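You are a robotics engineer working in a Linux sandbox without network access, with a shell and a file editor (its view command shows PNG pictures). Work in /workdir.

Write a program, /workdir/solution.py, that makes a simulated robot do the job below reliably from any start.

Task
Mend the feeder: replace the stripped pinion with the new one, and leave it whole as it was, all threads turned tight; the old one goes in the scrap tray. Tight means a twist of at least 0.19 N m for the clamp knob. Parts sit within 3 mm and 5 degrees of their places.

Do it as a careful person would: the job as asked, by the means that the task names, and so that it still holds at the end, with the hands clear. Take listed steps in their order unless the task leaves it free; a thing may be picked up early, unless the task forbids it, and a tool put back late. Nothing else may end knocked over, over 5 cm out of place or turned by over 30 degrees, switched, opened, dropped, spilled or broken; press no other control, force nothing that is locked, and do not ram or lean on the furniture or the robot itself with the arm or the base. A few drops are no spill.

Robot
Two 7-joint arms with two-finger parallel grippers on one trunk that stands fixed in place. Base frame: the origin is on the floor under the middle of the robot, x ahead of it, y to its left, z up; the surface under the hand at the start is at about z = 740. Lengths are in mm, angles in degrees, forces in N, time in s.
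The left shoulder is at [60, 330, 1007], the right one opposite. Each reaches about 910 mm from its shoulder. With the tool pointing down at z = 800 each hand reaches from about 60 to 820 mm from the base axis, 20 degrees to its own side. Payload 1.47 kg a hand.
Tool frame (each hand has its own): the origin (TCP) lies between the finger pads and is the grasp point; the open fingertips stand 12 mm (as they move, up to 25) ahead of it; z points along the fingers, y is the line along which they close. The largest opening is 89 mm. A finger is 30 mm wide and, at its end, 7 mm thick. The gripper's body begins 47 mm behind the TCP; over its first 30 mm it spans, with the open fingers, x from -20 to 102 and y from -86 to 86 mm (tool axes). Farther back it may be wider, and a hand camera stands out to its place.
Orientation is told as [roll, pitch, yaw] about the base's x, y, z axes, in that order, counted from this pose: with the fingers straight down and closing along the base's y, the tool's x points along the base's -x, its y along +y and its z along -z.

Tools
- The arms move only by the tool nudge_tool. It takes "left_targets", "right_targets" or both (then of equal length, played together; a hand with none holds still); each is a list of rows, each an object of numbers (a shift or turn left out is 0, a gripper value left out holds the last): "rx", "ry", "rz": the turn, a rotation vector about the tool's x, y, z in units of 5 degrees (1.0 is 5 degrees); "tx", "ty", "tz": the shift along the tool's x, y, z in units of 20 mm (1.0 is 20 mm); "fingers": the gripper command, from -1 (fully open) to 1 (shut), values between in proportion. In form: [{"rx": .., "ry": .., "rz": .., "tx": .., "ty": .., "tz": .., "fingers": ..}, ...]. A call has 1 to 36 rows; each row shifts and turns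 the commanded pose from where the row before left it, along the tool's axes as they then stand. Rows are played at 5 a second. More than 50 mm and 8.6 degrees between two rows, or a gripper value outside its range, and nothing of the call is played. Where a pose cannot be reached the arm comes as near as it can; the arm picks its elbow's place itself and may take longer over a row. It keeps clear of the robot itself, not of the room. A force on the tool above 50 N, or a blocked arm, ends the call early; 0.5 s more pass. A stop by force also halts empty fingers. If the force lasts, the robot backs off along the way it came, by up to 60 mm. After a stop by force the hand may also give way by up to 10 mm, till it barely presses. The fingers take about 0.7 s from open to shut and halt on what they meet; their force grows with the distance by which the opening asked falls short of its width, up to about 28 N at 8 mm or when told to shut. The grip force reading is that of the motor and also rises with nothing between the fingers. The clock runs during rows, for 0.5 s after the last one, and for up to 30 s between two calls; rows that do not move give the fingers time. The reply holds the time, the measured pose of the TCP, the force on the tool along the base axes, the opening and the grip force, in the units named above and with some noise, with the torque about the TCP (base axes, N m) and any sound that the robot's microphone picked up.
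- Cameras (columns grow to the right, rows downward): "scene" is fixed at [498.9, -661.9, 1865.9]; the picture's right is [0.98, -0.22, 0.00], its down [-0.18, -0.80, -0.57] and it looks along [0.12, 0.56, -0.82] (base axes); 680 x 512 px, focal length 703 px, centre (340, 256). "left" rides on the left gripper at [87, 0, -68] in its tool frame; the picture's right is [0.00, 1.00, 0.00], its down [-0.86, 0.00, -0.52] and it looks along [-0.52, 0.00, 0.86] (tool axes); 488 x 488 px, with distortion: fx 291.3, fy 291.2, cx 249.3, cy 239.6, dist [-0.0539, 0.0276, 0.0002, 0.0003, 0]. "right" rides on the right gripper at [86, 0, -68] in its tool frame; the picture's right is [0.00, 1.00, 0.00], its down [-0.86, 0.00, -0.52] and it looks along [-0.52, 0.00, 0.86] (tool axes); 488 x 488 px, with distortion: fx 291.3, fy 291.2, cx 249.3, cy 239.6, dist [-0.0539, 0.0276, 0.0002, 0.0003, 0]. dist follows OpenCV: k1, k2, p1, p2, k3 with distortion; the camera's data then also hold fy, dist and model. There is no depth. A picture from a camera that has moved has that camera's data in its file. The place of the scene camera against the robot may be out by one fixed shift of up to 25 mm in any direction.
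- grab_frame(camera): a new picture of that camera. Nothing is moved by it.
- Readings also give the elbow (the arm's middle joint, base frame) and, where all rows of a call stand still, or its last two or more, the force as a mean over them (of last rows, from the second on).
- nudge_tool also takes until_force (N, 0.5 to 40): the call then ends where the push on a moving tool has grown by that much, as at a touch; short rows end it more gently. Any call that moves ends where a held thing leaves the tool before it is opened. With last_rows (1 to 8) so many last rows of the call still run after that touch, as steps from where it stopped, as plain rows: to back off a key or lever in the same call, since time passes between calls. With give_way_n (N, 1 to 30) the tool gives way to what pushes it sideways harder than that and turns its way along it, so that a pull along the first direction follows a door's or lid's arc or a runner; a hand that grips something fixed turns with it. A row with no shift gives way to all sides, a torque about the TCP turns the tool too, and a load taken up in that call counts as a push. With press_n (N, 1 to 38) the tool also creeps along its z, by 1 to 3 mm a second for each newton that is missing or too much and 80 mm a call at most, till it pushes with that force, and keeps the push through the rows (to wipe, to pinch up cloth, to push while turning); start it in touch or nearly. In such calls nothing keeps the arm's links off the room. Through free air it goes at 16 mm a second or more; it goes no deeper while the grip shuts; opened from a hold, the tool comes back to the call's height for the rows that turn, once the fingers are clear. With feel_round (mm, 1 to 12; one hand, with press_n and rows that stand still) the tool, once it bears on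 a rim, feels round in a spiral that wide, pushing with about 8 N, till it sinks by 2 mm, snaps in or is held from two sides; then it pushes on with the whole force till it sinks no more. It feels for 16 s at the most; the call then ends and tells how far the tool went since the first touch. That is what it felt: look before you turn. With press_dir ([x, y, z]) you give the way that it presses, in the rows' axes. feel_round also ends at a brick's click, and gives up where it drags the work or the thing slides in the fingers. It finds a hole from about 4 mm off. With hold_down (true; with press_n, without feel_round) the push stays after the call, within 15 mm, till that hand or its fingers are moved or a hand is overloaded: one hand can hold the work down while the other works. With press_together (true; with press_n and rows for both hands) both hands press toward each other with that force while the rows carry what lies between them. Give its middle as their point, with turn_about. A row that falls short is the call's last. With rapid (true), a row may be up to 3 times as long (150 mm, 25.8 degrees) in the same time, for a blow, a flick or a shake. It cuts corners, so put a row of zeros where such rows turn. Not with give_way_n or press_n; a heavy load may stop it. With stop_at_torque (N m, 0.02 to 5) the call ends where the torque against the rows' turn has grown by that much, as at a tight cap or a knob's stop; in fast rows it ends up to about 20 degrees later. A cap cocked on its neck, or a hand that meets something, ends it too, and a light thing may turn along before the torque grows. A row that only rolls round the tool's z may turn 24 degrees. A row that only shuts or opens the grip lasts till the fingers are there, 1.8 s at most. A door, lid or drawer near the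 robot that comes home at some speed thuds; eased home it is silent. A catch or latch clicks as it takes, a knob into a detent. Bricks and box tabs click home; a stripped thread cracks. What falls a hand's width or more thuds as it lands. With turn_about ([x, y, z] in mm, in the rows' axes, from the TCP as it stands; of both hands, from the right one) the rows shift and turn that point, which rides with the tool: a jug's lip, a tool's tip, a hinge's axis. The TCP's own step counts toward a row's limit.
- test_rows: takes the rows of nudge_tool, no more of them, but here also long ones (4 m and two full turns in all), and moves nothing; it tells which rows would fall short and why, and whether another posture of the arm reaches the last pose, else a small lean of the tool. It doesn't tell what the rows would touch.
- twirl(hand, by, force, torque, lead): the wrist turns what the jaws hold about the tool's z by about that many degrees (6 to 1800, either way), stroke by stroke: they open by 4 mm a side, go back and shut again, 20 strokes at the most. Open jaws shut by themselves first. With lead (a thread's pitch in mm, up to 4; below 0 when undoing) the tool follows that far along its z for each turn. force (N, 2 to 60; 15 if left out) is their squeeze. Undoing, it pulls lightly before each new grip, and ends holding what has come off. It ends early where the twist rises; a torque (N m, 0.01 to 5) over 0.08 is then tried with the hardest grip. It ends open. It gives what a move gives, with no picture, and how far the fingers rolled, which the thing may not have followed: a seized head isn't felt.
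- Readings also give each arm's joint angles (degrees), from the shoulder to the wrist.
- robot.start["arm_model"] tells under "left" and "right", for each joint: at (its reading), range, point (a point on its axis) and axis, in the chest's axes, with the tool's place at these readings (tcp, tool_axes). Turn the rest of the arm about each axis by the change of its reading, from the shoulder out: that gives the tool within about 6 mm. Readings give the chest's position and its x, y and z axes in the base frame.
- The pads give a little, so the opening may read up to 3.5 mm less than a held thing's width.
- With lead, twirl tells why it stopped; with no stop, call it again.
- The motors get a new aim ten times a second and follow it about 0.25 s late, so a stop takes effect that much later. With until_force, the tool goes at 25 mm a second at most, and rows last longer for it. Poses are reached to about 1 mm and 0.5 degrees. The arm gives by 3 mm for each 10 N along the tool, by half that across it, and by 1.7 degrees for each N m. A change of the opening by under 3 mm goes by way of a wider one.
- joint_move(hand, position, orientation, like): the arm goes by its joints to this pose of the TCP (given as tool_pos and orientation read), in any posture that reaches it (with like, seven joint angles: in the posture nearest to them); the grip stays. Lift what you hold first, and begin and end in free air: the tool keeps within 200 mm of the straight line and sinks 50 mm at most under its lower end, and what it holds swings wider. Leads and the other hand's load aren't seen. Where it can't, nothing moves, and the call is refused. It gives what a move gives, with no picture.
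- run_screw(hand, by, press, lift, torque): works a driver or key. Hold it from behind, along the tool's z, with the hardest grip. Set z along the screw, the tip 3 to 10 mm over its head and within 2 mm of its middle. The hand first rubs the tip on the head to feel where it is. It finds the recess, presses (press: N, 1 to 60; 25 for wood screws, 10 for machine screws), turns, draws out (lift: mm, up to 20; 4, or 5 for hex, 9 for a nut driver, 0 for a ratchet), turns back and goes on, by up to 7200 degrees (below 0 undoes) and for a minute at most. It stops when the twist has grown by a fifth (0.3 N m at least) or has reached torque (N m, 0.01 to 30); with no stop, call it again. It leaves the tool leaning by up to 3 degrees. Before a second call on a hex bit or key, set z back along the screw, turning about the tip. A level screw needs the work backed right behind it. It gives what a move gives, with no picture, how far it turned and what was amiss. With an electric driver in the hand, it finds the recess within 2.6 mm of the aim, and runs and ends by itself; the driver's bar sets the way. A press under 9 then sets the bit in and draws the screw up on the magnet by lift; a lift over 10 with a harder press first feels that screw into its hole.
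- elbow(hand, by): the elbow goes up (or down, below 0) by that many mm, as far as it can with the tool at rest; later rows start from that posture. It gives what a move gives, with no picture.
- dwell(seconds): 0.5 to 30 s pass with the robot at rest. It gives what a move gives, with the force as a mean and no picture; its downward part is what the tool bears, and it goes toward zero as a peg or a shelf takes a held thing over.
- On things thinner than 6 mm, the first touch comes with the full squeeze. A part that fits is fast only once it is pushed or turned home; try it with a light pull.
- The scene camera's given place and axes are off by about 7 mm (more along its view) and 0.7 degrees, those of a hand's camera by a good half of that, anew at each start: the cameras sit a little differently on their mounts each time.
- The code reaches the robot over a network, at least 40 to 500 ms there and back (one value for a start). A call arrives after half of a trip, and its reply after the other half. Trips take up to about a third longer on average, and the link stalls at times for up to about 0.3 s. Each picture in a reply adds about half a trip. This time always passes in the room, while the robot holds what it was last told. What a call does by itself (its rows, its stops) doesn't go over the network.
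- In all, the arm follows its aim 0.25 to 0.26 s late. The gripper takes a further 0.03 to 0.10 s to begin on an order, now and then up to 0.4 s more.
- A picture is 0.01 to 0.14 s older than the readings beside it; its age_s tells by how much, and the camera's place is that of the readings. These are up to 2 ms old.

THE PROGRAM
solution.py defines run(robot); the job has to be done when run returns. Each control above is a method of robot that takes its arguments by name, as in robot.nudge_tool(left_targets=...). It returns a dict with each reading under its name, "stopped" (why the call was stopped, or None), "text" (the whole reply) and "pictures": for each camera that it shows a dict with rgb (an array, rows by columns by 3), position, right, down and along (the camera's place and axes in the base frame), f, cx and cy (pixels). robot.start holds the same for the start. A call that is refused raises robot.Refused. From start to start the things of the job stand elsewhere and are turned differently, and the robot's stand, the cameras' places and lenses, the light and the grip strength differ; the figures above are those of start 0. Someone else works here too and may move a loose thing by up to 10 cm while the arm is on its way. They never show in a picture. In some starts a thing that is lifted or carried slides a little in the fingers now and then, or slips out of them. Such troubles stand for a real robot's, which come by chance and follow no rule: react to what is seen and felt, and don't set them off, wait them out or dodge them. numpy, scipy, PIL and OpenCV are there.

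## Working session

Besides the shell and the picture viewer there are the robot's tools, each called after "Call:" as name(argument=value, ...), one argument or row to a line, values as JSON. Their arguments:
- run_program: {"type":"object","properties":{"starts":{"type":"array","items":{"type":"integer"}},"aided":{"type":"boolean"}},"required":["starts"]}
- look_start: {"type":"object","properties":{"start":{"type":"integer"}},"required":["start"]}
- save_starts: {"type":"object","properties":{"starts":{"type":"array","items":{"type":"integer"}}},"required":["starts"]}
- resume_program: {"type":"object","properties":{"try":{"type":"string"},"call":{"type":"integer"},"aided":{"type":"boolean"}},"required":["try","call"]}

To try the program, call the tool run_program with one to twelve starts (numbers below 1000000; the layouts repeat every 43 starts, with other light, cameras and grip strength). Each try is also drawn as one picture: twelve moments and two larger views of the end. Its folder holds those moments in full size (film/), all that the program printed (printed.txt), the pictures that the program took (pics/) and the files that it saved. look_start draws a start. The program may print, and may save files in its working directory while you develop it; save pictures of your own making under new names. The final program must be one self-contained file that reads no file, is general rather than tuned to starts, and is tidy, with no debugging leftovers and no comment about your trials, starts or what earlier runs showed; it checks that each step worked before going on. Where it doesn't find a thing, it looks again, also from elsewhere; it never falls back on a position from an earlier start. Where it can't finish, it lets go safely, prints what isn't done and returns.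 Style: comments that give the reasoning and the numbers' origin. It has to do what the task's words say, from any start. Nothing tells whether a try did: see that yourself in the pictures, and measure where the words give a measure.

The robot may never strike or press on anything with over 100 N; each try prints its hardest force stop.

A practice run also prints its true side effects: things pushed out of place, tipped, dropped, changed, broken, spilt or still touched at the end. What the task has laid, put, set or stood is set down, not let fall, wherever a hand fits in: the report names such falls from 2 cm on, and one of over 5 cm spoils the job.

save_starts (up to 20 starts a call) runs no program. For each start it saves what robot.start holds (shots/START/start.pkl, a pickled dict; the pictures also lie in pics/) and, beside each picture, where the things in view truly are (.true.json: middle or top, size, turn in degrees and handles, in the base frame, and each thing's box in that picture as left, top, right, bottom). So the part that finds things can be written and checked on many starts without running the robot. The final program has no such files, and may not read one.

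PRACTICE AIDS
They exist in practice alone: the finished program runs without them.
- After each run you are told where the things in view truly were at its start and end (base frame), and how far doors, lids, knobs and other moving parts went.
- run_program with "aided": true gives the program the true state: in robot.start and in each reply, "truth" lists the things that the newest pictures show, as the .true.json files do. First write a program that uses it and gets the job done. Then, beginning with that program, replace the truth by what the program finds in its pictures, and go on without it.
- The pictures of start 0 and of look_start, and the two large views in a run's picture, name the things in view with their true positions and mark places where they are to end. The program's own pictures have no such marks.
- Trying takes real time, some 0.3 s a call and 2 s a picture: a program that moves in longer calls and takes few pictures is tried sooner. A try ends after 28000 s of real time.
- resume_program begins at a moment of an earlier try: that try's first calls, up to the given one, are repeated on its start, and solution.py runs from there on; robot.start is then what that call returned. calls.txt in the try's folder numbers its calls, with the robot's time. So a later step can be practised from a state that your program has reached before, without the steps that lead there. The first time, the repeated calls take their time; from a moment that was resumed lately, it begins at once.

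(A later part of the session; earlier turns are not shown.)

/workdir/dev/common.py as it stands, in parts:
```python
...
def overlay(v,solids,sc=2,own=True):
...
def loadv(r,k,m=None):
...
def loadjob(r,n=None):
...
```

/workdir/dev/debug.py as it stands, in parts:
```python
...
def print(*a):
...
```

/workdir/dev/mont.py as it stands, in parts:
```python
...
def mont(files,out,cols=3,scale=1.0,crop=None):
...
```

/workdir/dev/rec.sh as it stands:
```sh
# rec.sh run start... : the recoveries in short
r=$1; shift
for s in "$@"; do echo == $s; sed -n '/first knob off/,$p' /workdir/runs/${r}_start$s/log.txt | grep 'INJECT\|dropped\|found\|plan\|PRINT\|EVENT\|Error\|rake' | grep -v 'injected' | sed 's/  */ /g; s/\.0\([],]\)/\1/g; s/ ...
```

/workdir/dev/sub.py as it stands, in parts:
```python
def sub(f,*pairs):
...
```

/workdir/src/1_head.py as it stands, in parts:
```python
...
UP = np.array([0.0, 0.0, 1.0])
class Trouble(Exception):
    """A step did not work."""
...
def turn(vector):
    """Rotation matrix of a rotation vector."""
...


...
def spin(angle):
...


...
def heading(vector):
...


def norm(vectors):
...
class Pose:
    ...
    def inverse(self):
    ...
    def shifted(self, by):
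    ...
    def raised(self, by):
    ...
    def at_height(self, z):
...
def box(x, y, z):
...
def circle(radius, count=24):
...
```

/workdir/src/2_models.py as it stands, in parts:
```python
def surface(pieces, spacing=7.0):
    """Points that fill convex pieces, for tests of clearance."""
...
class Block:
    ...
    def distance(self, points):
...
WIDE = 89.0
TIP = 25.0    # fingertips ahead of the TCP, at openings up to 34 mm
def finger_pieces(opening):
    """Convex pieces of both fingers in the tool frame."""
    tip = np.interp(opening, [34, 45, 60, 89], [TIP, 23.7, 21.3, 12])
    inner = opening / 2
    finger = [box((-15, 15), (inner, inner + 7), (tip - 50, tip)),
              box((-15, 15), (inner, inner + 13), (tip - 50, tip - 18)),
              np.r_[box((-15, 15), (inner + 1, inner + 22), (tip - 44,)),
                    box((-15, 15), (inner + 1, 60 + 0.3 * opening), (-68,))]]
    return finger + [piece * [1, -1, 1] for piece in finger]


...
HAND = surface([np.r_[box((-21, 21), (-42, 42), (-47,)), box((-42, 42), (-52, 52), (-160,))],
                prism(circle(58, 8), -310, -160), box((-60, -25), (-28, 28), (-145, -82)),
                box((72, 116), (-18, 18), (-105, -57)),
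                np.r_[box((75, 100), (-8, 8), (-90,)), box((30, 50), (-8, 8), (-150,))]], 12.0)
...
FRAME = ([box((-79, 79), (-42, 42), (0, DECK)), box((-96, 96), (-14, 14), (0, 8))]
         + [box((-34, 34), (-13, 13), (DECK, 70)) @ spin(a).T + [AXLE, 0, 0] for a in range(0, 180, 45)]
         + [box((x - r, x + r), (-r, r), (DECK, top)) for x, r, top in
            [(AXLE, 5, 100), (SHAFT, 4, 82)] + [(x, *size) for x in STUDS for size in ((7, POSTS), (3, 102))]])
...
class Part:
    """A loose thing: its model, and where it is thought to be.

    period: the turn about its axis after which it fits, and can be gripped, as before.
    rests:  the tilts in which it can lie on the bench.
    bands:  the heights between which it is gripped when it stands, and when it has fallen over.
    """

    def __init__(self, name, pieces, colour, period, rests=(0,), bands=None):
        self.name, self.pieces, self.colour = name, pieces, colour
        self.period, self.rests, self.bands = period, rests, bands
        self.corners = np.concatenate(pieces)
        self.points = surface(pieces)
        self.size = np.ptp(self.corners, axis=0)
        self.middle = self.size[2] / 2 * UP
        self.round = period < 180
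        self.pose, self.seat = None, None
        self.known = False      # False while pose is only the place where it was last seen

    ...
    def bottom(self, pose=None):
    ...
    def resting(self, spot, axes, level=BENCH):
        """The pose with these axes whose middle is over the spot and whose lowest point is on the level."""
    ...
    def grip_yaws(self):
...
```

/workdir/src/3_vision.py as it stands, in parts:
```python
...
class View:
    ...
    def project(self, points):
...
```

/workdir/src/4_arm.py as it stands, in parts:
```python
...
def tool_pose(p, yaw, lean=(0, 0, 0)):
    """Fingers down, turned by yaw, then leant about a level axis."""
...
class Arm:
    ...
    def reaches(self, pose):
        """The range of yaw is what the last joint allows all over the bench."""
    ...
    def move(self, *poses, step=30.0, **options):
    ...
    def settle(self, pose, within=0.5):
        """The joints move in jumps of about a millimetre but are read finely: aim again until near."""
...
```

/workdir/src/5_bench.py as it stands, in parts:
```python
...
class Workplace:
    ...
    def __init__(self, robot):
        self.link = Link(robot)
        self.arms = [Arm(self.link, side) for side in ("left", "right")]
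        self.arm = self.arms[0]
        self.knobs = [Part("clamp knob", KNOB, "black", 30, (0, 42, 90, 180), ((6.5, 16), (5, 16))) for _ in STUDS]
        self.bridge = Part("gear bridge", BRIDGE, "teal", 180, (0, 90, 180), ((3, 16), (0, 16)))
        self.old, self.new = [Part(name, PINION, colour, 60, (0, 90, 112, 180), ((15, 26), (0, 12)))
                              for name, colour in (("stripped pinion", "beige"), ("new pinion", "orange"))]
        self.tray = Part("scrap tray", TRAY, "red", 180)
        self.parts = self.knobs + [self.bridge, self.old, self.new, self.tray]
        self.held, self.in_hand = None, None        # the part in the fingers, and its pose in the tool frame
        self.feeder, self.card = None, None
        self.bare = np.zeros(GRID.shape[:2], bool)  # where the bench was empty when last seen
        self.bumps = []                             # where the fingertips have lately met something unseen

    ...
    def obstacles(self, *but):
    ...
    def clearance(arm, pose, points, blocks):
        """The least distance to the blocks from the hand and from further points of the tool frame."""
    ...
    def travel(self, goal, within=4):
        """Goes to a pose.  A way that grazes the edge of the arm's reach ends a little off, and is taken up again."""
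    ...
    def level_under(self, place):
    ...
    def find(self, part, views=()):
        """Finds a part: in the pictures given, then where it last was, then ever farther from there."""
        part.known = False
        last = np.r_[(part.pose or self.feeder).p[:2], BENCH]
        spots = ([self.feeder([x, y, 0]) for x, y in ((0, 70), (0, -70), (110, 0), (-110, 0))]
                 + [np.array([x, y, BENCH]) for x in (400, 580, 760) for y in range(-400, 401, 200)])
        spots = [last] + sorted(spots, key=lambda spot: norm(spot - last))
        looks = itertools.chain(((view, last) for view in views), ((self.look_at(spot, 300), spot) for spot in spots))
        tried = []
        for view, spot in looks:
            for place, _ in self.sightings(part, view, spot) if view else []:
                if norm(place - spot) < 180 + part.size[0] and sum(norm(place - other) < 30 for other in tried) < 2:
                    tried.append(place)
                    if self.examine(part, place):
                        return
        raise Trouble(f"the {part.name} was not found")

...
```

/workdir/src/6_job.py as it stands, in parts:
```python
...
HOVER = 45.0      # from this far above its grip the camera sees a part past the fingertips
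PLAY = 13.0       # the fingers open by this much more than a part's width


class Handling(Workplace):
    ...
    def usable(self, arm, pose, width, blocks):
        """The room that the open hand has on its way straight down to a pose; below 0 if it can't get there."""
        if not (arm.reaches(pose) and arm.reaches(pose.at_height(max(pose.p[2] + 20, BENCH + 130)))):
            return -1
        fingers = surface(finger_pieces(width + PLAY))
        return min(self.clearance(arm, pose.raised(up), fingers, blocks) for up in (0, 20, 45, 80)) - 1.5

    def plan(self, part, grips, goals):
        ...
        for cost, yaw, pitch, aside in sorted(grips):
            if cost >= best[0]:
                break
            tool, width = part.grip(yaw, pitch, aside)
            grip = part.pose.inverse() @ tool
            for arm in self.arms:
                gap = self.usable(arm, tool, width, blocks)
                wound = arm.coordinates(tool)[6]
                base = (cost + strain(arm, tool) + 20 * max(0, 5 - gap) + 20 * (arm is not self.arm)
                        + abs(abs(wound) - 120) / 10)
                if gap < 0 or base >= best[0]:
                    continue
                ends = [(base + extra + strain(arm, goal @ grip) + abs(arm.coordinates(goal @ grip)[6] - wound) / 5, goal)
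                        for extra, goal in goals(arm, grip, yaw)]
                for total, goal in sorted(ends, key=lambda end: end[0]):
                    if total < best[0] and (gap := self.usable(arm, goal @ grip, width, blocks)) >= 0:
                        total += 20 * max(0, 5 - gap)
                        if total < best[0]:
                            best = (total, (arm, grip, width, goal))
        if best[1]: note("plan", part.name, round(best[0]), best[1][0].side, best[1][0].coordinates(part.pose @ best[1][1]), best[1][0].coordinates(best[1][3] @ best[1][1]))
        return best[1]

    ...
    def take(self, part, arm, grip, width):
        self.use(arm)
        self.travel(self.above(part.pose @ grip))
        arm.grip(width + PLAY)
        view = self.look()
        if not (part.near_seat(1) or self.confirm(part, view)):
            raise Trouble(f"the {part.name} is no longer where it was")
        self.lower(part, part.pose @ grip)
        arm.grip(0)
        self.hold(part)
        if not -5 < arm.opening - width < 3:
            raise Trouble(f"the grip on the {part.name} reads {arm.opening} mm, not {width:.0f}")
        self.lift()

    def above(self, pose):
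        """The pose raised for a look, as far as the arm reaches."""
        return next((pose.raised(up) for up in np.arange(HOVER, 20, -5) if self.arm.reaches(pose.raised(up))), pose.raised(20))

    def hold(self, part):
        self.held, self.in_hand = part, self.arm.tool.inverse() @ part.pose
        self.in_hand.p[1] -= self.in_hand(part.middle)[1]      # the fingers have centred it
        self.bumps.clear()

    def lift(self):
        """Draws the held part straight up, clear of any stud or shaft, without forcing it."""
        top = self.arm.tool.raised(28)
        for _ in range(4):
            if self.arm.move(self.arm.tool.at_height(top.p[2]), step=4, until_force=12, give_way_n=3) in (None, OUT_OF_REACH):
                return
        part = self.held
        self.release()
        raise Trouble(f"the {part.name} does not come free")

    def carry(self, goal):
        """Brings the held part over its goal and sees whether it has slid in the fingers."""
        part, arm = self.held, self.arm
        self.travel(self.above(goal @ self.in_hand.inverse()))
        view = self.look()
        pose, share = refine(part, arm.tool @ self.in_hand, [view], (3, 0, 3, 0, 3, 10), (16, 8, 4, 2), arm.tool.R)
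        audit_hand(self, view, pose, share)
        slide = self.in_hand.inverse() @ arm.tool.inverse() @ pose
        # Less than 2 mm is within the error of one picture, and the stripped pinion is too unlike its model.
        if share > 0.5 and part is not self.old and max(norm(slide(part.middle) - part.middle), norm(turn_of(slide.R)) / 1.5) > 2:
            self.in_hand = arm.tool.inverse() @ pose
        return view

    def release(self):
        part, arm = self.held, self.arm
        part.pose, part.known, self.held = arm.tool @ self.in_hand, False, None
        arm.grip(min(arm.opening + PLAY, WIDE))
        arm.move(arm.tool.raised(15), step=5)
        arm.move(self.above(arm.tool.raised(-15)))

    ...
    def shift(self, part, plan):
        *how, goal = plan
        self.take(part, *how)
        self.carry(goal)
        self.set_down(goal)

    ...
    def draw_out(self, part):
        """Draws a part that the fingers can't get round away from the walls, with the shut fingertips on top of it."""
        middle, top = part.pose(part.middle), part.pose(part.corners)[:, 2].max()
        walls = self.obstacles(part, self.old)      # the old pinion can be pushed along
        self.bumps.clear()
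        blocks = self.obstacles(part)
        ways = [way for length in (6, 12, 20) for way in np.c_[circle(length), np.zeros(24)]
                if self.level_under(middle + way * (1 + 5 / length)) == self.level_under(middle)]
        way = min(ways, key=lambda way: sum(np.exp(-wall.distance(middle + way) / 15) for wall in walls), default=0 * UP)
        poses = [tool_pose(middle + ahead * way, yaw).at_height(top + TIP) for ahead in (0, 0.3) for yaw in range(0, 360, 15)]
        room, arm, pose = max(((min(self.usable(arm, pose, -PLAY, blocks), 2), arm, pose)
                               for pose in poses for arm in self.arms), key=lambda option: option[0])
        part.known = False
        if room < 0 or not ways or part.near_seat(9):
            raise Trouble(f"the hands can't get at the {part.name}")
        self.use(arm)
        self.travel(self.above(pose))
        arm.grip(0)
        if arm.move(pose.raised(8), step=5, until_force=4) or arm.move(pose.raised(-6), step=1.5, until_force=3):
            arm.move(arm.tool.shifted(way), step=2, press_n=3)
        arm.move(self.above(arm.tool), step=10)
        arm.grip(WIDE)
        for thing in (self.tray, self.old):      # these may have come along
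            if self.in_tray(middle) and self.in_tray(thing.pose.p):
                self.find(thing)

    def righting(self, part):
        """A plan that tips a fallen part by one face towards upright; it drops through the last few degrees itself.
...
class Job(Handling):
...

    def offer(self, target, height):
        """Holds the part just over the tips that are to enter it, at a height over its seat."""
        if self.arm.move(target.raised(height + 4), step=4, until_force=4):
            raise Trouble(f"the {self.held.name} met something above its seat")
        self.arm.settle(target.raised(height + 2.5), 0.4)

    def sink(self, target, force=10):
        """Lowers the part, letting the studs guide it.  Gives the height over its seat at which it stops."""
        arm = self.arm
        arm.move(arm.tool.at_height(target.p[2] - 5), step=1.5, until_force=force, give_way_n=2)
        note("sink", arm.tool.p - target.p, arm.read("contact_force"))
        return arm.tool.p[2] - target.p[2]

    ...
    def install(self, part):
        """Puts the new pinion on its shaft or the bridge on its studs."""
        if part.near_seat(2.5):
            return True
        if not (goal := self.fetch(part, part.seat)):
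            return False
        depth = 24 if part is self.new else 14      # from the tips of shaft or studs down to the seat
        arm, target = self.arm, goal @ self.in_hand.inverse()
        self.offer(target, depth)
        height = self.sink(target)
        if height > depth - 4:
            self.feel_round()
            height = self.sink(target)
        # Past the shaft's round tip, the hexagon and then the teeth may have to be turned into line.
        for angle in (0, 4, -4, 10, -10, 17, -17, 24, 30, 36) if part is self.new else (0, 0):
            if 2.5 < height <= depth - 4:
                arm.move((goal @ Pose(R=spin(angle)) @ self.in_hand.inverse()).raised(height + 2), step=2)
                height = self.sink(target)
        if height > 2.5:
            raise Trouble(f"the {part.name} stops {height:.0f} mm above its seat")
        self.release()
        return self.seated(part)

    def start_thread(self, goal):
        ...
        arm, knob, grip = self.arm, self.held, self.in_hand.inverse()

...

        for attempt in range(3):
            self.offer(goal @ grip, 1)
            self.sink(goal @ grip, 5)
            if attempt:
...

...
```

```bash
cd /workdir && cat dev/common.py dev/debug.py dev/sub.py dev/show.py; bash dev/rec.sh 018 13 | head -60; ls runs/018_start13 | head -30
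```

```text
import glob,pickle,sys,numpy as np,cv2
sys.path.insert(0,'/workdir/dev')
exec(compile(''.join(open(f).read() for f in sorted(glob.glob('/workdir/src/*.py'))),'sol','exec'),globals())
from mont import mont
np.set_printoptions(precision=2,suppress=True,linewidth=170)
def tool_of(r,h): return Pose(r[h+'_tool_pos'],Rotation.from_euler('xyz',r[h+'_orientation'],degrees=True).as_matrix()@np.diag([-1,1,-1.]))
def oldview(n,m):
    d=pickle.load(open('/workdir/runs/'+n+'.pkl','rb'))
    T=tool_of(d['last'],'left')
    return View(d['pic'],T.inverse()@camera_pose(d['pic']),m,T,d['last']['left_grip_width'])
def overlay(v,solids,sc=2,own=True):
    im=cv2.resize(np.clip(v.rgb[...,::-1],0,255).astype(np.uint8),None,fx=sc,fy=sc,interpolation=cv2.INTER_CUBIC)
    if own:
        cs,_=cv2.findContours(cv2.resize(v.own.astype(np.uint8),None,fx=sc,fy=sc),cv2.RETR_LIST,cv2.CHAIN_APPROX_NONE);cv2.drawContours(im,cs,-1,(255,0,255),1)
    for pieces,pose in solids:
        pts,n=v.outline(pieces,pose)
        for u in (v.project(pose(pts))+.5)*sc-.5:
            if 0<=u[0]<im.shape[1]-1 and 0<=u[1]<im.shape[0]-1: im[int(round(u[1])),int(round(u[0]))]=(0,255,255)
    return im
def rundir(r): return glob.glob('/workdir/runs/%03d_*'%r)[0] if isinstance(r,int) else '/workdir/runs/%03d_start%d'%r
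def loadv(r,k,m=None):
    b=rundir(r)+'/v%03d'%k;d=pickle.load(open(b+'.pkl','rb'));d['pic']['rgb']=cv2.imread(b+'.png')[...,::-1].copy()
    if 'seat' in d: seat=Pose(*d['seat'])
    else:
        d0=pickle.load(open(rundir(r)+'/v%03d.pkl'%(d['side']=='right'),'rb'));seat=Pose(*d0['tool']).inverse()@camera_pose(d0['pic'])
    v=View(d['pic'],seat,d['mount'] if m is None else m,Pose(*d['tool']),d['opening']);v.side=d['side'];v.truth=d['truth'];v.name='v%03d'%k;v.pic=d['pic']
    return v
def note(*a): print(*a)
def audit(*a): pass
def labels(v):
    im=np.full(v.shape+(3,),(255,0,255),np.uint8)
    for c,b in dict(bench=(160,140,120),paper=(255,255,255),brass=(0,200,200),beige=(150,200,220),green=(0,130,0),teal=(255,200,0),orange=(0,130,255),red=(0,0,220),black=(0,0,0)).items(): im[v.mask(c)]=b
    im[v.own]=70
    return im
class FakeRobot:
    start=pickle.load(open('/workdir/shots/0/start.pkl','rb'))
def loadjob(r,n=None):
    fs=sorted(glob.glob(rundir(r)+'/state*.pkl'),key=lambda f:int(f.split('state')[-1][:-4]))
    f=[f for f in fs if n is None or int(f.split('state')[-1][:-4])<=n][-1]
    d=pickle.load(open(f,'rb'));job=Job(FakeRobot);up=lambda p:p and Pose(*p)
    job.feeder,job.card,job.bare,job.arm=up(d['feeder']),up(d['card']),d['bare'],job.arms[d['arm']]
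    for a,(m,s) in zip(job.arms,d['arms']): a.mount[:]=m;a.seat=up(s)
    for p,(q,s,k) in zip(job.parts,d['parts']): p.pose,p.seat,p.known=up(q),up(s),k
    return job


# ======== DEV ONLY ========
import builtins, pickle, time, traceback
_S = dict(n=0, k=0, truth=None, t0=time.time(), t=0)
np.set_printoptions(precision=2, suppress=True, linewidth=200, legacy='1.25')
def note(*a):
    with open('log.txt', 'a') as f: builtins.print('[%d %.0fs]' % (_S['n'], _S['t']), *a, file=f)
    with open('trace.txt', 'a') as f: builtins.print('##', *a, file=f)
def print(*a):
    builtins.print(*a); note('PRINT', *a)
def tru(key):
    return [(t['centre'], t['yaw'], t['tilt']) for t in (_S['truth'] or []) if 'centre' in t and key in t['name']]
def _true(part, pose):
    c = pose(part.middle); T = tru(part.name)
    if not T: return 'no truth', c, round(pose.yaw), round(pose.tilt)
    t = min(T, key=lambda t: norm(c - t[0]))
    return 'true', t, 'err', np.round(c - t[0], 1), 'yaw', round(wrap(pose.yaw - t[1] + (90 if part.period == 60 else 0), part.period), 1), 'tilt', round(pose.tilt, 1)
def audit(what, part): note('  ', what, part.name, *_true(part, part.pose))
def audit_hand(job, view, pose, share):
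    h = job.arm.tool.inverse() @ pose; m = job.held.middle
    note('   in hand', view.name, job.held.name, 'open', job.arm.opening, 'share', round(share, 2), 'moved', h(m) - job.in_hand(m), turn_of(h.R @ job.in_hand.R.T), '| prior', *_true(job.held, job.arm.tool @ job.in_hand), '| fit', *_true(job.held, pose)[2:])
_call = Link.call
def _logged(self, control, **k):
    r = _call(self, control, **k); _S['n'] += 1; _S['t'] = r.get('time', _S['t'])
    if control == 'grab_frame' and r.get('truth') is not None: _S['truth'] = r['truth']
    h = k.get('hand') or k.get('camera') or ('left' if 'left_targets' in k else 'right' if 'right_targets' in k else _S.get('h', 'left'))
    if h != 'scene': _S['h'] = h
    ex = [l for l in r['text'].split('\n') if not l.startswith(('left_', 'right_', 'time', 'chest', 'left joints allow', 'right joints allow', 'taken'))]
    o = {a: (len(b) if a.endswith('targets') else b) for a, b in k.items() if a not in ('hand', 'camera')}
    o = ' '.join('%s=%s' % (a.split('_')[-1][:4], b) for a, b in o.items())
    with open('trace.txt', 'a') as f:
        if 'time' in r:
            builtins.print(_S['n'], r['time'], control[:5], h[0], o, *[str(r[h + '_' + q]).replace(' ', '') for q in ('tool_pos', 'orientation', 'contact_force', 'ft_torque', 'grip_width', 'grip_force')], 'J', [round(j) for j in r[h + '_joint angles']], ' / '.join(ex).split('; the commanded')[0][:400], file=f)
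        else: builtins.print(_S['n'], 'pic', h, 'v%03d' % _S['k'], file=f)
    if any(w in r['text'] for w in ('sound', 'out of reach', 'left the', 'blocked')): note('EVENT', ' / '.join(ex)[:300])
    return r
Link.call = _logged
_view = Arm.view
def _saved(self, reply):
    v = _view(self, reply)
    p = dict(reply['pictures'][self.side]); name = 'v%03d' % _S['k']; _S['k'] += 1
    cv2.imwrite(name + '.png', p.pop('rgb')[..., ::-1])
    pickle.dump(dict(pic=p, side=self.side, mount=self.mount.copy(), seat=(self.seat.p, self.seat.R), tool=(self.tool.p, self.tool.R), opening=self.opening, truth=reply.get('truth'), n=_S['n']), open(name + '.pkl', 'wb'))
    v.name = name
    return v
Arm.view = _saved
STATE = None
def _pp(p): return p and (p.p, p.R)
def _up(p): return p and Pose(*p)
def checkpoint(job, steps):
    note('STEP', steps[0][0])
    pickle.dump(dict(left=len(steps), feeder=_pp(job.feeder), card=_pp(job.card), bare=job.bare, arm=job.arms.index(job.arm), arms=[(a.mount, _pp(a.seat)) for a in job.arms],
        parts=[(_pp(p.pose), _pp(p.seat), p.known) for p in job.parts]), open('state%d.pkl' % _S['n'], 'wb'))
def restore(job, d):
    job.feeder, job.card, job.bare, job.arm = _up(d['feeder']), _up(d['card']), d['bare'], job.arms[d['arm']]
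    for a, (m, s) in zip(job.arms, d['arms']): a.mount[:] = m; a.seat = _up(s)
    for p, (q, s, k) in zip(job.parts, d['parts']): p.pose, p.seat, p.known = _up(q), _up(s), k
_steps = Job.steps
def _resumed(self):
    steps = _steps(self)
    if STATE:
        import base64, zlib
        d = pickle.loads(zlib.decompress(base64.b64decode(STATE))); restore(self, d); steps = steps[-d['left']:]
    return experiment(self, steps) if 'experiment' in globals() else steps
Job.steps = _resumed
_run = run
def run(robot):
    try: _run(robot)
    except Exception: note(traceback.format_exc()); raise
    finally: note('real time', round(time.time() - _S['t0']), 'cpu', round(time.process_time()), 'pics', _S['k'])
def sub(f,*pairs):
    f='/workdir/'+f;s=open(f).read()
    for a,b in zip(pairs[::2],pairs[1::2]):
        if isinstance(a,tuple):
            i=s.index(a[0]);j=s.index(a[1],i) if a[1] else len(s);s=s[:i]+b+s[j:]
        else:
            assert s.count(a)==1,(f,a,s.count(a));s=s.replace(a,b)
    open(f,'w').write(s)
from common import *
# show.py run start k...   pictures over their colour labels
r=(int(sys.argv[1]),int(sys.argv[2]));V=[loadv(r,int(k)) for k in sys.argv[3:]]
mont([overlay(v,[],1) for v in V]+[labels(v) for v in V],'/workdir/dev/m1.png',len(V))
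== 13
68 INJECT drop knob row 7
70 dropped near [549.2 -95.8 833.8]
83 found knob true ([600, -168, 748], 155, 0) err [-0.4 0.3 0. ] yaw -11.0 tilt 0.0
110 plan bridge 19 left [605.04 0.19 855.72 0. -0. 0. 89.98] [425. 70. 768. 0. -0. 0. 59.98]
128 plan pinion 101 right [ 605.05 30.19 837.72 0. -0. 0. -120.02] [ 562.33 -235.13 784. 0. -0. 0. -120.02]
137 INJECT drop pinion row 1
139 dropped near [599. -7.5 888.9]
160 found pinion true ([605, 26, 833], -113, 19) err [ 0.4 -0.7 -0.5] yaw -28.7 tilt 18.9
160 plan pinion 49 right [605.23 27.61 844.9 -0. 0. 0. -87.06] [ 562.22 -232.86 773.6 -0. 0. 0. -87.06]
180 plan new pinion 88 right [ 456.91 -46.23 780. 0. -0. 0. -145.51] [ 605.05 30.19 837.72 0. -0. 0. -120.02]
188 INJECT drop new pinion row 6
190 dropped near [556.3 3.2 861.1]
203 found new pinion true ([529, 1, 752], -105, 103) err [-0.2 0. 0.6] yaw 13.6 tilt 102.3
203 plan new pinion 210 left [523.6 1.7 773.13 0. 0. -0. 195.72] [464.86 -12.99 775.05 -0. -0. 0. 45.72]
234 found new pinion true ([460, -14, 752], 106, 103) err [-0.3 0.1 0.1] yaw 13.1 tilt 103.1
234 plan new pinion 35 left [466.55 -13.77 772.72 -0. 0. 0. 181.37] [471.82 -79.84 775.09 -0. 0. 0. 181.37]
262 found new pinion true ([466, -81, 752], 106, 103) err [-0.4 0. 0.6] yaw 12.8 tilt 102.8
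262 plan new pinion 9 left [472.41 -80.85 773.15 -0. -0. 0. 181.06] [ 486.83 -144.87 775.07 -0. -0. 0. 181.06]
291 found new pinion true ([480, -145, 752], 106, 103) err [0.5 0.2 0.8] yaw 12.9 tilt 102.5
291 plan new pinion 18 left [ 487.32 -144.68 773.31 0. 0. -0. 181.17] [ 446.83 -199.86 775.05 0. 0. -0. 181.17]
327 found new pinion true ([440, -201, 752], 106, 103) err [0.3 0.2 0.4] yaw 13.6 tilt 103.2
327 plan new pinion 23 left [ 447.12 -200.55 772.99 -0. -0. 0. 182.05] [ 496.81 -149.76 775.06 -0. -0. 0. 182.05]
356 found new pinion true ([490, -150, 752], 107, 103) err [0.4 0.2 0.5] yaw 12.0 tilt 103.6
356 plan new pinion 23 left [ 497.19 -149.62 773.11 -0. -0. 0. 181.31] [ 451.8 -199.84 775.11 -0. -0. 0. 181.31]
386 found new pinion true ([444, -201, 752], 106, 103) err [0.7 0.2 0.5] yaw 13.2 tilt 103.3
386 plan new pinion 23 left [ 451.56 -200.56 773.12 -0. -0. 0. 181.7 ] [ 491.81 -144.8 775.07 -0. -0. 0. 181.7 ]
414 found new pinion true ([485, -145, 752], 106, 103) err [-0.3 -0.5 0.5] yaw 12.2 tilt 103.7
414 plan new pinion 18 left [ 491.48 -145.47 773.18 -0. -0. 0. 180.39] [ 451.8 -199.95 775.13 -0. -0. 0. 180.39]
423 INJECT drop new pinion row 4
425 dropped near [ 452.5 -200. 819.8]
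438 found new pinion true ([411, -240, 753], 129, 0) err [-0. 0.3 0. ] yaw -0.2 tilt 0.0
438 plan new pinion 97 left [ 410.98 -239.66 780. 0. -0. 0. 98.8 ] [605.05 30.19 837.72 0. -0. 0. 119.98]
468 plan bridge 12 left [424.5 69.72 768. 0. -0. 0. 60.05] [605.04 0.19 855.72 0. -0. 0. 89.98]
503 plan knob 16 left [524.38 130.11 771.5 0. -0. 0. 259.6 ] [605.07 66.19 872.22 0. -0. 0. 269.98]
532 plan knob 143 right [ 604.3 -161.27 771.5 0. -0. 0. -126. ] [ 515.84 -107.04 771.5 0. -0. 0. -96. ]
553 plan knob 54 right [ 516.52 -114.35 771.5 0. -0. 0. -66. ] [605.01 -65.81 872.22 0. -0. 0. -60.02]
563 INJECT drop knob row 8
565 dropped near [605.1 -66.2 916. ]
578 found knob true ([632, -56, 810], 92, 47) err [-0.2 0.2 -1.3] yaw 8.0 tilt 42.0
598 found knob true ([638, -67, 811], 65, 90) err [-0.3 -0.8 -0.2] yaw 5.0 tilt 90.0
598 plan knob 364 right [ 647.53 -71.42 830.32 0. -0. 0. -200. ] [498.25 -56.96 772.6 -0. 0. 0. -50. ]
636 found knob true ([506, -65, 753], -142, 90) err [ 0. 1.4 -0.8] yaw 12.3 tilt 84.5
636 plan knob 72 left [494.64 -53.94 768.17 -33.62 -39.67 0. 139.71] [ 505.58 -112.65 766.06 -26.36 -9.45 0. 289.71]
662 found knob true ([513, -120, 748], 106, 0) err [-0.2 -0. 0. ] yaw 14.0 tilt 0.0
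662 plan knob 49 left [ 512.8 -120.03 771.5 0. -0. 0. 270. ] [605.01 -65.81 872.22 0. -0. 0. 269.98]
703 PRINT The feeder is mended.
calls.txt
film
film.png
log.txt
pics
printed.txt
solution.py
state0.pkl
state110.pkl
state128.pkl
state180.pkl
state468.pkl
state503.pkl
state53.pkl
state532.pkl
state698.pkl
state702.pkl
state83.pkl
trace.txt
v000.pkl
v000.png
v001.pkl
v001.png
v002.pkl
v002.png
v003.pkl
v003.png
v004.pkl
v004.png
v005.pkl
```

```bash
cd /workdir/dev && cat > t12.py <<'E'
from common import *
job=loadjob((18,13),180)
p=job.new
for tilt in (90,96,103,108,112):
  for sp in (0,13,25):
    p.pose=p.resting(np.array([480,-145,740.]),spin(-90)@turn([tilt,0,0])@spin(sp)); p.known=True
    out=[]
    for yaw in p.grip_yaws()[:1]:
        tool,w=p.grip(yaw,52,0)
        grip=p.pose.inverse()@tool
        axis=-spin(yaw)[:,1]
        if np.cross(p.pose.R[:,2],UP)@axis<0: axis=-axis
        goal=p.resting(p.pose.p,turn(80*axis)@p.pose.R)
        for a in job.arms:
            out.append((round(job.usable(a,tool,w,[]),1),round(job.usable(a,goal@grip,w,[]),1),round(job.clearance(a,goal@grip,surface(finger_pieces(w)),[]),1)))
        f=surface(finger_pieces(w))
        print(tilt,sp,round(yaw),out,'finger low',round(tool(f)[:,2].min()-740,1),round((goal@grip)(f)[:,2].min()-740,1),'hand low',round((goal@grip)(HAND)[:,2].min()-740,1), 'w',round(w,1))
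E
python3 t12.py
```

```text
90 0 -180 [(np.float64(15.9), -1, np.float64(4.8)), (-1, np.float64(3.3), np.float64(4.8))] finger low 2.0 -5.2 hand low 19.8 w 30.4
90 13 -180 [(np.float64(15.9), -1, np.float64(4.7)), (-1, np.float64(3.2), np.float64(4.7))] finger low 2.0 -5.3 hand low 19.7 w 30.0
90 25 -180 [(np.float64(15.9), -1, np.float64(4.8)), (-1, np.float64(3.3), np.float64(4.8))] finger low 2.0 -5.2 hand low 19.8 w 30.4
96 0 -180 [(np.float64(15.9), -1, np.float64(6.5)), (-1, np.float64(5.0), np.float64(6.5))] finger low 2.0 -3.4 hand low 21.5 w 30.4
96 13 -180 [(np.float64(15.9), -1, np.float64(6.4)), (-1, np.float64(4.9), np.float64(6.4))] finger low 2.0 -3.6 hand low 21.4 w 30.0
96 25 -180 [(np.float64(15.9), -1, np.float64(6.6)), (-1, np.float64(5.1), np.float64(6.6))] finger low 2.0 -3.4 hand low 21.6 w 30.4
103 0 -180 [(np.float64(15.9), -1, np.float64(8.3)), (-1, np.float64(6.8), np.float64(8.3))] finger low 2.0 -1.7 hand low 23.3 w 30.4
103 13 -180 [(np.float64(15.9), -1, np.float64(8.1)), (-1, np.float64(6.6), np.float64(8.1))] finger low 2.0 -1.9 hand low 23.1 w 30.0
103 25 -180 [(np.float64(15.9), -1, np.float64(8.3)), (-1, np.float64(6.8), np.float64(8.3))] finger low 2.0 -1.7 hand low 23.3 w 30.4
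108 0 -180 [(np.float64(15.9), -1, np.float64(9.4)), (-1, np.float64(7.9), np.float64(9.4))] finger low 2.0 -0.6 hand low 24.4 w 30.4
108 13 -180 [(np.float64(15.9), -1, np.float64(9.2)), (-1, np.float64(7.7), np.float64(9.2))] finger low 2.0 -0.8 hand low 24.2 w 30.0
108 25 -180 [(np.float64(15.9), -1, np.float64(9.4)), (-1, np.float64(7.9), np.float64(9.4))] finger low 2.0 -0.6 hand low 24.4 w 30.4
112 0 -180 [(np.float64(15.9), -1, np.float64(10.1)), (-1, np.float64(8.6), np.float64(10.1))] finger low 2.0 0.1 hand low 25.1 w 30.4
112 13 -180 [(np.float64(15.9), -1, np.float64(10.0)), (-1, np.float64(8.5), np.float64(10.0))] finger low 2.0 -0.0 hand low 25.0 w 30.0
112 25 -180 [(np.float64(15.9), -1, np.float64(10.1)), (-1, np.float64(8.6), np.float64(10.1))] finger low 2.0 0.1 hand low 25.1 w 30.4
```

```bash
cd /workdir/dev && cat > t12.py <<'E'
from common import *
job=loadjob((18,13),180)
p=job.new
for tilt in (103,108):
  for h in (-90,90):
    p.pose=p.resting(np.array([480,-145,740.]),spin(h)@turn([tilt,0,0])@spin(13)); p.known=True
    print('axis heading',heading(p.pose.R[:,2]),p.bottom())
    print(job.righting(p) is not None)
E
python3 t12.py; grep -n -A6 '^\[291' ../runs/018_start13/log.txt | cut -c1-260 | head -20
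```

```text
axis heading -180.0 740.0
plan new pinion 44 left [ 473.06 -145.    769.21    0.    -52.      0.    180.  ] [ 490.   -126.61  767.24  -28.     -0.      0.    270.  ]
True
axis heading -3.508354649267438e-15 740.0
False
axis heading -180.0 740.0
plan new pinion 44 left [ 472.77 -145.    769.21    0.    -52.      0.    180.  ] [ 490.   -126.23  768.29  -28.     -0.      0.    270.  ]
True
axis heading -3.508354649267438e-15 740.0
False
95:[291 973s] recognise new pinion ['v053', 'v054'] [(0, 740.0, 0.35, 0.78), (90, 740.0, 0.23, 0.78), (90, 740.0, 0.36, 0.81), (112, 740.0, 0.3, 0.78), (112, 740.0, 0.66, 0.89), (180, 740.0, 0.18, 0.7)]
96:[291 973s] recognise new pinion ['v053', 'v054'] [(8, 740.9, 0.41, 0.81), (97, 737.4, 0.29, 0.8), (103, 738.3, 0.97, 0.93), (112, 736.9, 0.3, 0.81), (103, 738.3, 0.94, 0.93), (173, 730.6, 0.27, 0.76)]
97:[291 973s]    found new pinion true ([480.0, -145.0, 752.0], 106.0, 103) err [0.5 0.2 0.8] yaw 12.9 tilt 102.5
98:[291 973s] plan new pinion 18 left [ 487.32 -144.68  773.31    0.      0.     -0.    181.17] [ 446.83 -199.86  775.05    0.      0.     -0.    181.17]
99-[295 982s] confirm new pinion v055 0.99 [0.62 0.17 0.  ]
100-[295 982s]    confirmed new pinion true ([480.0, -145.0, 752.0], 106.0, 103) err [1.1 0.3 0.8] yaw 12.9 tilt 102.5
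101-[310 1004s]    in hand v056 new pinion open 26.4 share 0.98 moved [-0.53  0.    0.47] [0.   1.26 0.56] | prior true ([439.0, -199.0, 799.0], 106.0, 103) err [ 0.6 -0.2 -0.1] yaw 12.9 tilt 102.5 | fit err [ 0.1 -0.2 -0.6] yaw 12.2 tilt 103.8
102-[312 1011s] set down new pinion -2.1
103-[317 1017s] confirm new pinion v057 0.99 [1.56 0.02 0.  ]
104-[317 1017s]    confirmed new pinion true ([440.0, -201.0, 752.0], 106.0, 103) err [2.2 0.3 2.5] yaw 13.0 tilt 102.5
```

```bash
cd /workdir/runs && for s in 6 8; do grep -B7 -A1 'met something' 018_start$s/trace.txt | cut -c1-250 | head -12; grep calibrate 018_start$s/log.txt | tail -1 | cut -c1-100; done
```

```text
165 649.2 nudge r targ=1 [661.1,30.3,884.8] [-0.1,10.0,-179.8] [0.9,0.2,0.2] [0.02,0.0,0.01] 32.5 0.1 J [37, 45, -7, 68, 0, 59, 32] 
166 650.3 dwell r seco=0.5 [661.1,30.3,884.8] [-0.1,10.0,-179.8] [0.4,-0.8,0.0] [0.01,0.0,0.02] 32.5 0.0 J [37, 45, -7, 68, 0, 59, 32] 
167 pic right v030
168 652.3 nudge r targ=6 forc=6 [659.8,28.9,855.8] [0.0,10.0,179.7] [0.2,0.0,0.6] [-0.01,-0.03,0.01] 32.5 0.1 J [37, 46, -7, 71, 0, 55, 33] 
169 653.1 nudge r targ=1 [659.9,28.9,856.1] [-0.1,10.0,179.7] [0.3,-0.5,-0.1] [0.01,-0.01,0.02] 32.5 0.2 J [37, 46, -7, 71, 0, 55, 33] 
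170 653.9 nudge r targ=1 [660.6,30.1,856.4] [-0.1,10.0,-179.8] [-0.3,0.3,0.4] [0.01,0.01,-0.01] 32.5 0.0 J [37, 46, -7, 71, 0, 55, 32] 
171 655.7 nudge r targ=4 forc=6 [660.8,30.4,844.7] [-0.2,10.1,179.9] [0.1,0.3,1.5] [0.03,-0.01,-0.03] 32.5 0.0 J [37, 47, -7, 71, 0, 53, 33] stopped in row 4 (right hand): the force on the tool changed by as much as was asked
## PRINT Trying again: the fingers met something on their way down to the stripped pinion.
172 658.1 nudge r targ=9 forc=15 [660.8,30.3,884.7] [0.3,9.9,179.9] [-0.7,1.0,-0.1] [0.04,0.03,-0.03] 32.5 0.0 J [37, 45, -7, 68, -1, 59, 33] 
[41 80s] calibrate [654.98   0.   740.06  90.02   6.06  -0.35  -1.23  -0.49   0.23  -0.14  -0.3    1
155 672.1 nudge r targ=32 [660.9,81.5,884.5] [-0.1,10.0,179.9] [0.2,0.1,-0.2] [0.02,0.03,0.0] 38.8 0.0 J [22, 57, 30, 51, -33, 70, 48] 
156 673.4 nudge r targ=1 [660.5,81.7,885.3] [-0.1,10.0,180.0] [0.2,0.2,-0.7] [0.02,-0.03,-0.02] 31.8 0.1 J [22, 57, 30, 51, -33, 70, 48] 
157 674.8 dwell r seco=0.5 [660.5,81.7,885.2] [-0.1,10.0,180.0] [-0.4,-0.3,0.0] [0.0,-0.01,-0.03] 31.8 0.0 J [22, 57, 30, 51, -33, 70, 48] 
158 pic right v026
159 677.5 nudge r targ=6 forc=6 [661.4,78.9,855.2] [-0.1,10.0,179.9] [-0.1,0.5,-0.5] [0.0,-0.01,-0.02] 31.8 0.0 J [21, 58, 30, 55, -34, 66, 49] 
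160 678.6 nudge r targ=1 [661.2,79.2,855.3] [-0.1,10.0,180.0] [-1.1,-0.4,-0.6] [0.01,-0.03,0.01] 31.8 0.0 J [21, 58, 30, 55, -34, 66, 49] 
161 680.7 nudge r targ=4 forc=6 [660.6,80.6,844.6] [-0.4,10.2,179.9] [-0.6,-0.5,0.9] [0.02,0.01,-0.02] 31.8 0.0 J [21, 58, 29, 56, -34, 64, 50] stopped in row 4 (right hand): the force on the tool changed by as much as was asked
## PRINT Trying again: the fingers met something on their way down to the stripped pinion.
162 683.1 nudge r targ=8 forc=15 [660.0,79.6,884.8] [0.3,10.0,-179.9] [0.3,0.3,0.0] [0.01,-0.01,0.01] 31.8 0.0 J [23, 57, 29, 51, -32, 70, 48] 
[41 93s] calibrate [655.07  50.22 739.65  89.96   6.02   0.38  -5.67  -0.43  -0.14   0.13   0.12  -1
```

```bash
cd /workdir/dev && cat > t12.py <<'E'
from common import *
job=loadjob((18,6),170)
ims=[]
for k in (30,31,32,33):
    v=loadv((18,6),k)
    im=overlay(v,[([f],job.feeder) for f in FRAME[-4:]],3)
    c=(v.project(job.feeder([50,0,75]))*3).astype(int)
    im=np.pad(im,((400,400),(400,400),(0,0)))
    ims.append(im[c[1]+400-230:c[1]+400+230,c[0]+400-260:c[0]+400+260])
mont(ims,'/workdir/dev/m1.png',2)
E
python3 t12.py
```

```text
(no output)
```

View /workdir/dev/m1.png

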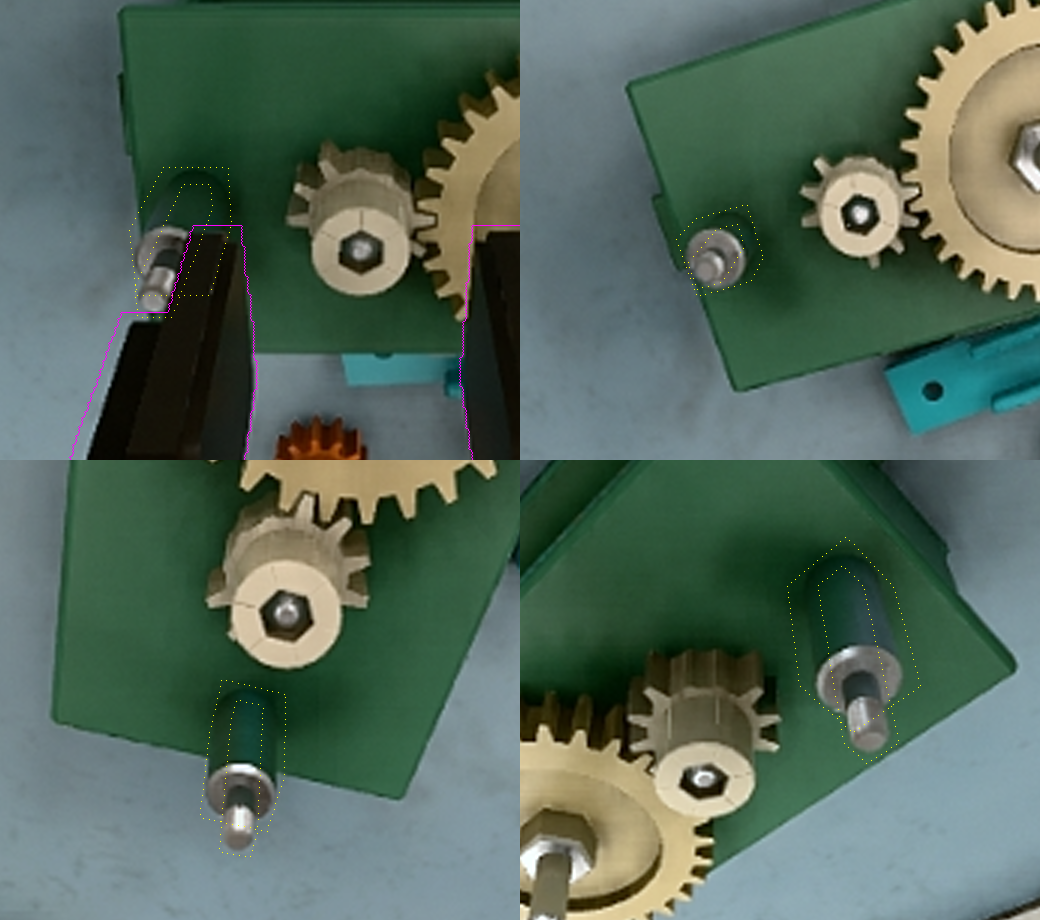

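```bash
cd /workdir/dev && cp -r ../src /workdir/dev/src_018 && python3 - <<'E'
from sub import sub
sub('src/2_models.py',
'''    finger = [box((-15, 15), (inner, inner + 7), (tip - 50, tip)),
              box((-15, 15), (inner, inner + 13), (tip - 50, tip - 18)),
              np.r_[box((-15, 15), (inner + 1, inner + 22), (tip - 44,)),
                    box((-15, 15), (inner + 1, 60 + 0.3 * opening), (-68,))]]
''','''    end, root, link = [box((-15, 15), (inner, outer), (z,)) for outer, z in
                       ((inner + 7, tip), (inner + 25, tip - 44), (60 + 0.3 * opening, -68))]
    finger = [np.r_[end, root], np.r_[root, link]]
''',
'''    bands:  the heights between which it is gripped when it stands, and when it has fallen over.
''','''    bands:  the heights between which it is gripped when it stands, and when it has fallen over.
    depth:  how far it slides down its studs or shaft.
''',
'bands=None):','bands=None, depth=0):',
'self.period, self.rests, self.bands = period, rests, bands','self.period, self.rests, self.bands, self.depth = period, rests, bands, depth')
sub('src/5_bench.py',
'(0, 42, 90, 180), ((6.5, 16), (5, 16))) for','(0, 42, 90, 180), ((6.5, 16), (5, 16)), 1) for',
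'((3, 16), (0, 16)))','((3, 16), (0, 16)), 14)',
'(0, 90, 112, 180), ((15, 26), (0, 12)))','(0, 90, 106, 180), ((15, 26), (0, 12)), 24)')
sub('src/6_job.py',
'''PLAY = 13.0       # the fingers open by this much more than a part's width
''','''PLAY = 13.0       # the fingers open by this much more than a part's width,
SNUG = 5.0        # or by only this much in a tight place
''',
'surface(finger_pieces(width + PLAY))\n        return min(self.clearance(arm, pose.raised(up), fingers, blocks) for up in (0, 20, 45, 80)) - 1.5\n',
'''surface(finger_pieces(width + SNUG))
        return min(self.clearance(arm, pose.raised(up), fingers, blocks) for up in (0, 20, 45, 80)) - 1

    def open_round(self, part, pose, width):
        """Opens the fingers so that they pass midway between a part and whatever is close beside it."""
        room = self.usable(self.arm, pose, width, self.obstacles(part))
        self.arm.grip(min(width + (PLAY if room == -np.inf else np.clip(SNUG + room, SNUG, PLAY)), WIDE))
''',
'            return -1\n','            return -np.inf\n',
'+ 20 * max(0, 5 - gap) + 20 * (arm','+ 20 * max(0, 8 - gap) + 20 * (arm',
'total += 20 * max(0, 5 - gap)','total += 20 * max(0, 8 - gap)',
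'        arm.grip(width + PLAY)\n','        self.open_round(part, part.pose @ grip, width)\n',
'        arm.grip(min(arm.opening + PLAY, WIDE))\n','        self.open_round(part, arm.tool, arm.opening + 2)      # the pads have given a little\n',
'top = self.arm.tool.raised(28)','top = self.arm.tool.raised(self.held.depth + 7)',
'''    def carry(self, goal):
''','''    def carry(self, goal, height=HOVER):
''',
'self.travel(self.above(goal @ self.in_hand.inverse()))','self.travel(self.above(goal @ self.in_hand.inverse(), height))',
('    def above(self, pose):','    def hold('),'''    def above(self, pose, height=HOVER):
        """The pose raised for a look; by less where the arm doesn't reach so high."""
        while height > 24 and not self.arm.reaches(pose.raised(height)):
            height -= 5
        return pose.raised(height)

''',
'''            self.carry(goal)
            if self.in_hand.tilt''','''            self.carry(goal, part.depth + 12)
            if self.in_hand.tilt''',
('    def offer(','    def sink('),'''    def offer(self, target):
        """Holds the part just over the tips that are to enter it."""
        if self.arm.move(target.raised(self.held.depth + 4), step=4, until_force=4):
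            raise Trouble(f"the {self.held.name} met something above its seat")
        self.arm.settle(target.raised(self.held.depth + 2.5), 0.4)

''',
'''        depth = 24 if part is self.new else 14      # from the tips of shaft or studs down to the seat
        arm, target = self.arm, goal @ self.in_hand.inverse()
        self.offer(target, depth)
''','''        arm, depth, target = self.arm, part.depth, goal @ self.in_hand.inverse()
        self.offer(target)
''',
'self.offer(goal @ grip, 1)','self.offer(goal @ grip)',
('        ways = [way for length in (6, 12, 20)','        part.known = False\n        if room < 0'),'''
        def gaps(way):
            return np.array([wall.distance(middle + np.linspace(0, way, 9)) for wall in walls])

        ways = [way for length in (6, 12, 20, 35, 50) for way in np.c_[circle(length), np.zeros(24)]
                if self.level_under(middle + way * (1 + 5 / length)) == self.level_under(middle)
                and gaps(way).min() > gaps(0 * UP).min() - 1]
        way = min(ways, key=lambda way: np.exp(-gaps(way)[:, -1] / 15).sum() + norm(way) / 300, default=0 * UP)
        poses = [tool_pose(middle + ahead * way / max(norm(way), 20), yaw).at_height(top + TIP)
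                 for ahead in (0, 6) for yaw in range(0, 360, 15)]
        room, arm, pose = max(((min(2, *(self.usable(arm, end, -SNUG, blocks) for end in (pose, pose.shifted(way)))),
                                arm, pose) for pose in poses for arm in self.arms), key=lambda option: option[0])
''')
E
cat t11.py; bash rec.sh 018 21 | tail -22 | head -12
```

```text
from common import *
import common,time
common.note=lambda *a:None
rng=np.random.default_rng(0)
class Got(Exception): pass
def trial(job,part,spot,level):
    tilt=rng.choice(part.rests if part.pieces is not PINION else [0,108,108,108,180])
    part.pose=part.resting(spot,spin(rng.uniform(0,360))@turn([tilt,0,0]),level); part.known=True
    g=min(b.distance(part.pose(part.points)+[0,0,.5]).min() for b in job.obstacles(part))
    if g<-0.1: return None
    def shift(p,plan): raise Got(bool(plan))
    job.shift=shift
    try: job.set_aside(part)
    except Got as e: return e.args[0]
    except Exception: return False
for r in ((15,5),(16,2)):
  for which in ('knob','new'):
    for where in ('tray','wall','deck'):
        job=loadjob(r)
        part=job.knobs[1] if which=='knob' else job.new
        if which=='new': job.bridge.known=job.knobs[0].known=False
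        res=[];t=time.time()
        for _ in range(400):
            if len(res)>=14: break
            if where=='tray': o=trial(job,part,job.tray.pose([rng.uniform(-40,40),rng.uniform(-35,35),0]),744.2)
            if where=='wall': o=trial(job,part,job.feeder([rng.uniform(-90,90),rng.choice([-1,1])*rng.uniform(50,62),0]),740)
            if where=='deck': o=trial(job,part,job.feeder([rng.uniform(-75,75),rng.uniform(-38,38),0]),job.feeder.p[2]+DECK)
            if o is not None: res.append(o)
        print(r,which,where,sum(res),len(res),'%.1fs'%((time.time()-t)/max(1,len(res))))
336 found new pinion true ([592, -124, 752], -116, 107) err [0.2 0.2 0.6] yaw -20.2 tilt 106.6
352 found new pinion true ([592, -124, 752], -116, 107) err [ 0.2 -0. 0.7] yaw -20.5 tilt 107.0
367 found new pinion true ([592, -124, 752], -116, 107) err [0. 0.1 0.6] yaw -20.0 tilt 106.2
382 found new pinion true ([592, -124, 752], -116, 107) err [0.2 0.1 0.8] yaw -20.2 tilt 106.5
397 found new pinion true ([592, -124, 752], -116, 107) err [0.4 0.2 0.8] yaw -20.4 tilt 106.5
413 found new pinion true ([592, -124, 752], -116, 107) err [0.2 0. 0.4] yaw -20.3 tilt 106.8
429 found new pinion true ([592, -124, 752], -117, 107) err [ 0.1 -0.1 0.7] yaw -19.4 tilt 106.6
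445 found new pinion true ([592, -124, 752], -117, 107) err [0.3 0. 0.7] yaw -19.8 tilt 106.4
460 found new pinion true ([592, -124, 752], -117, 107) err [0.2 0.1 0.5] yaw -19.8 tilt 106.6
475 found new pinion true ([592, -124, 752], -117, 107) err [ 0.4 -0.2 0.7] yaw -19.8 tilt 106.2
490 found new pinion true ([592, -124, 752], -117, 107) err [0.2 0.1 0.6] yaw -20.1 tilt 106.6
505 found new pinion true ([592, -124, 752], -117, 107) err [ 0.1 -0.2 0.7] yaw -19.9 tilt 106.4
```

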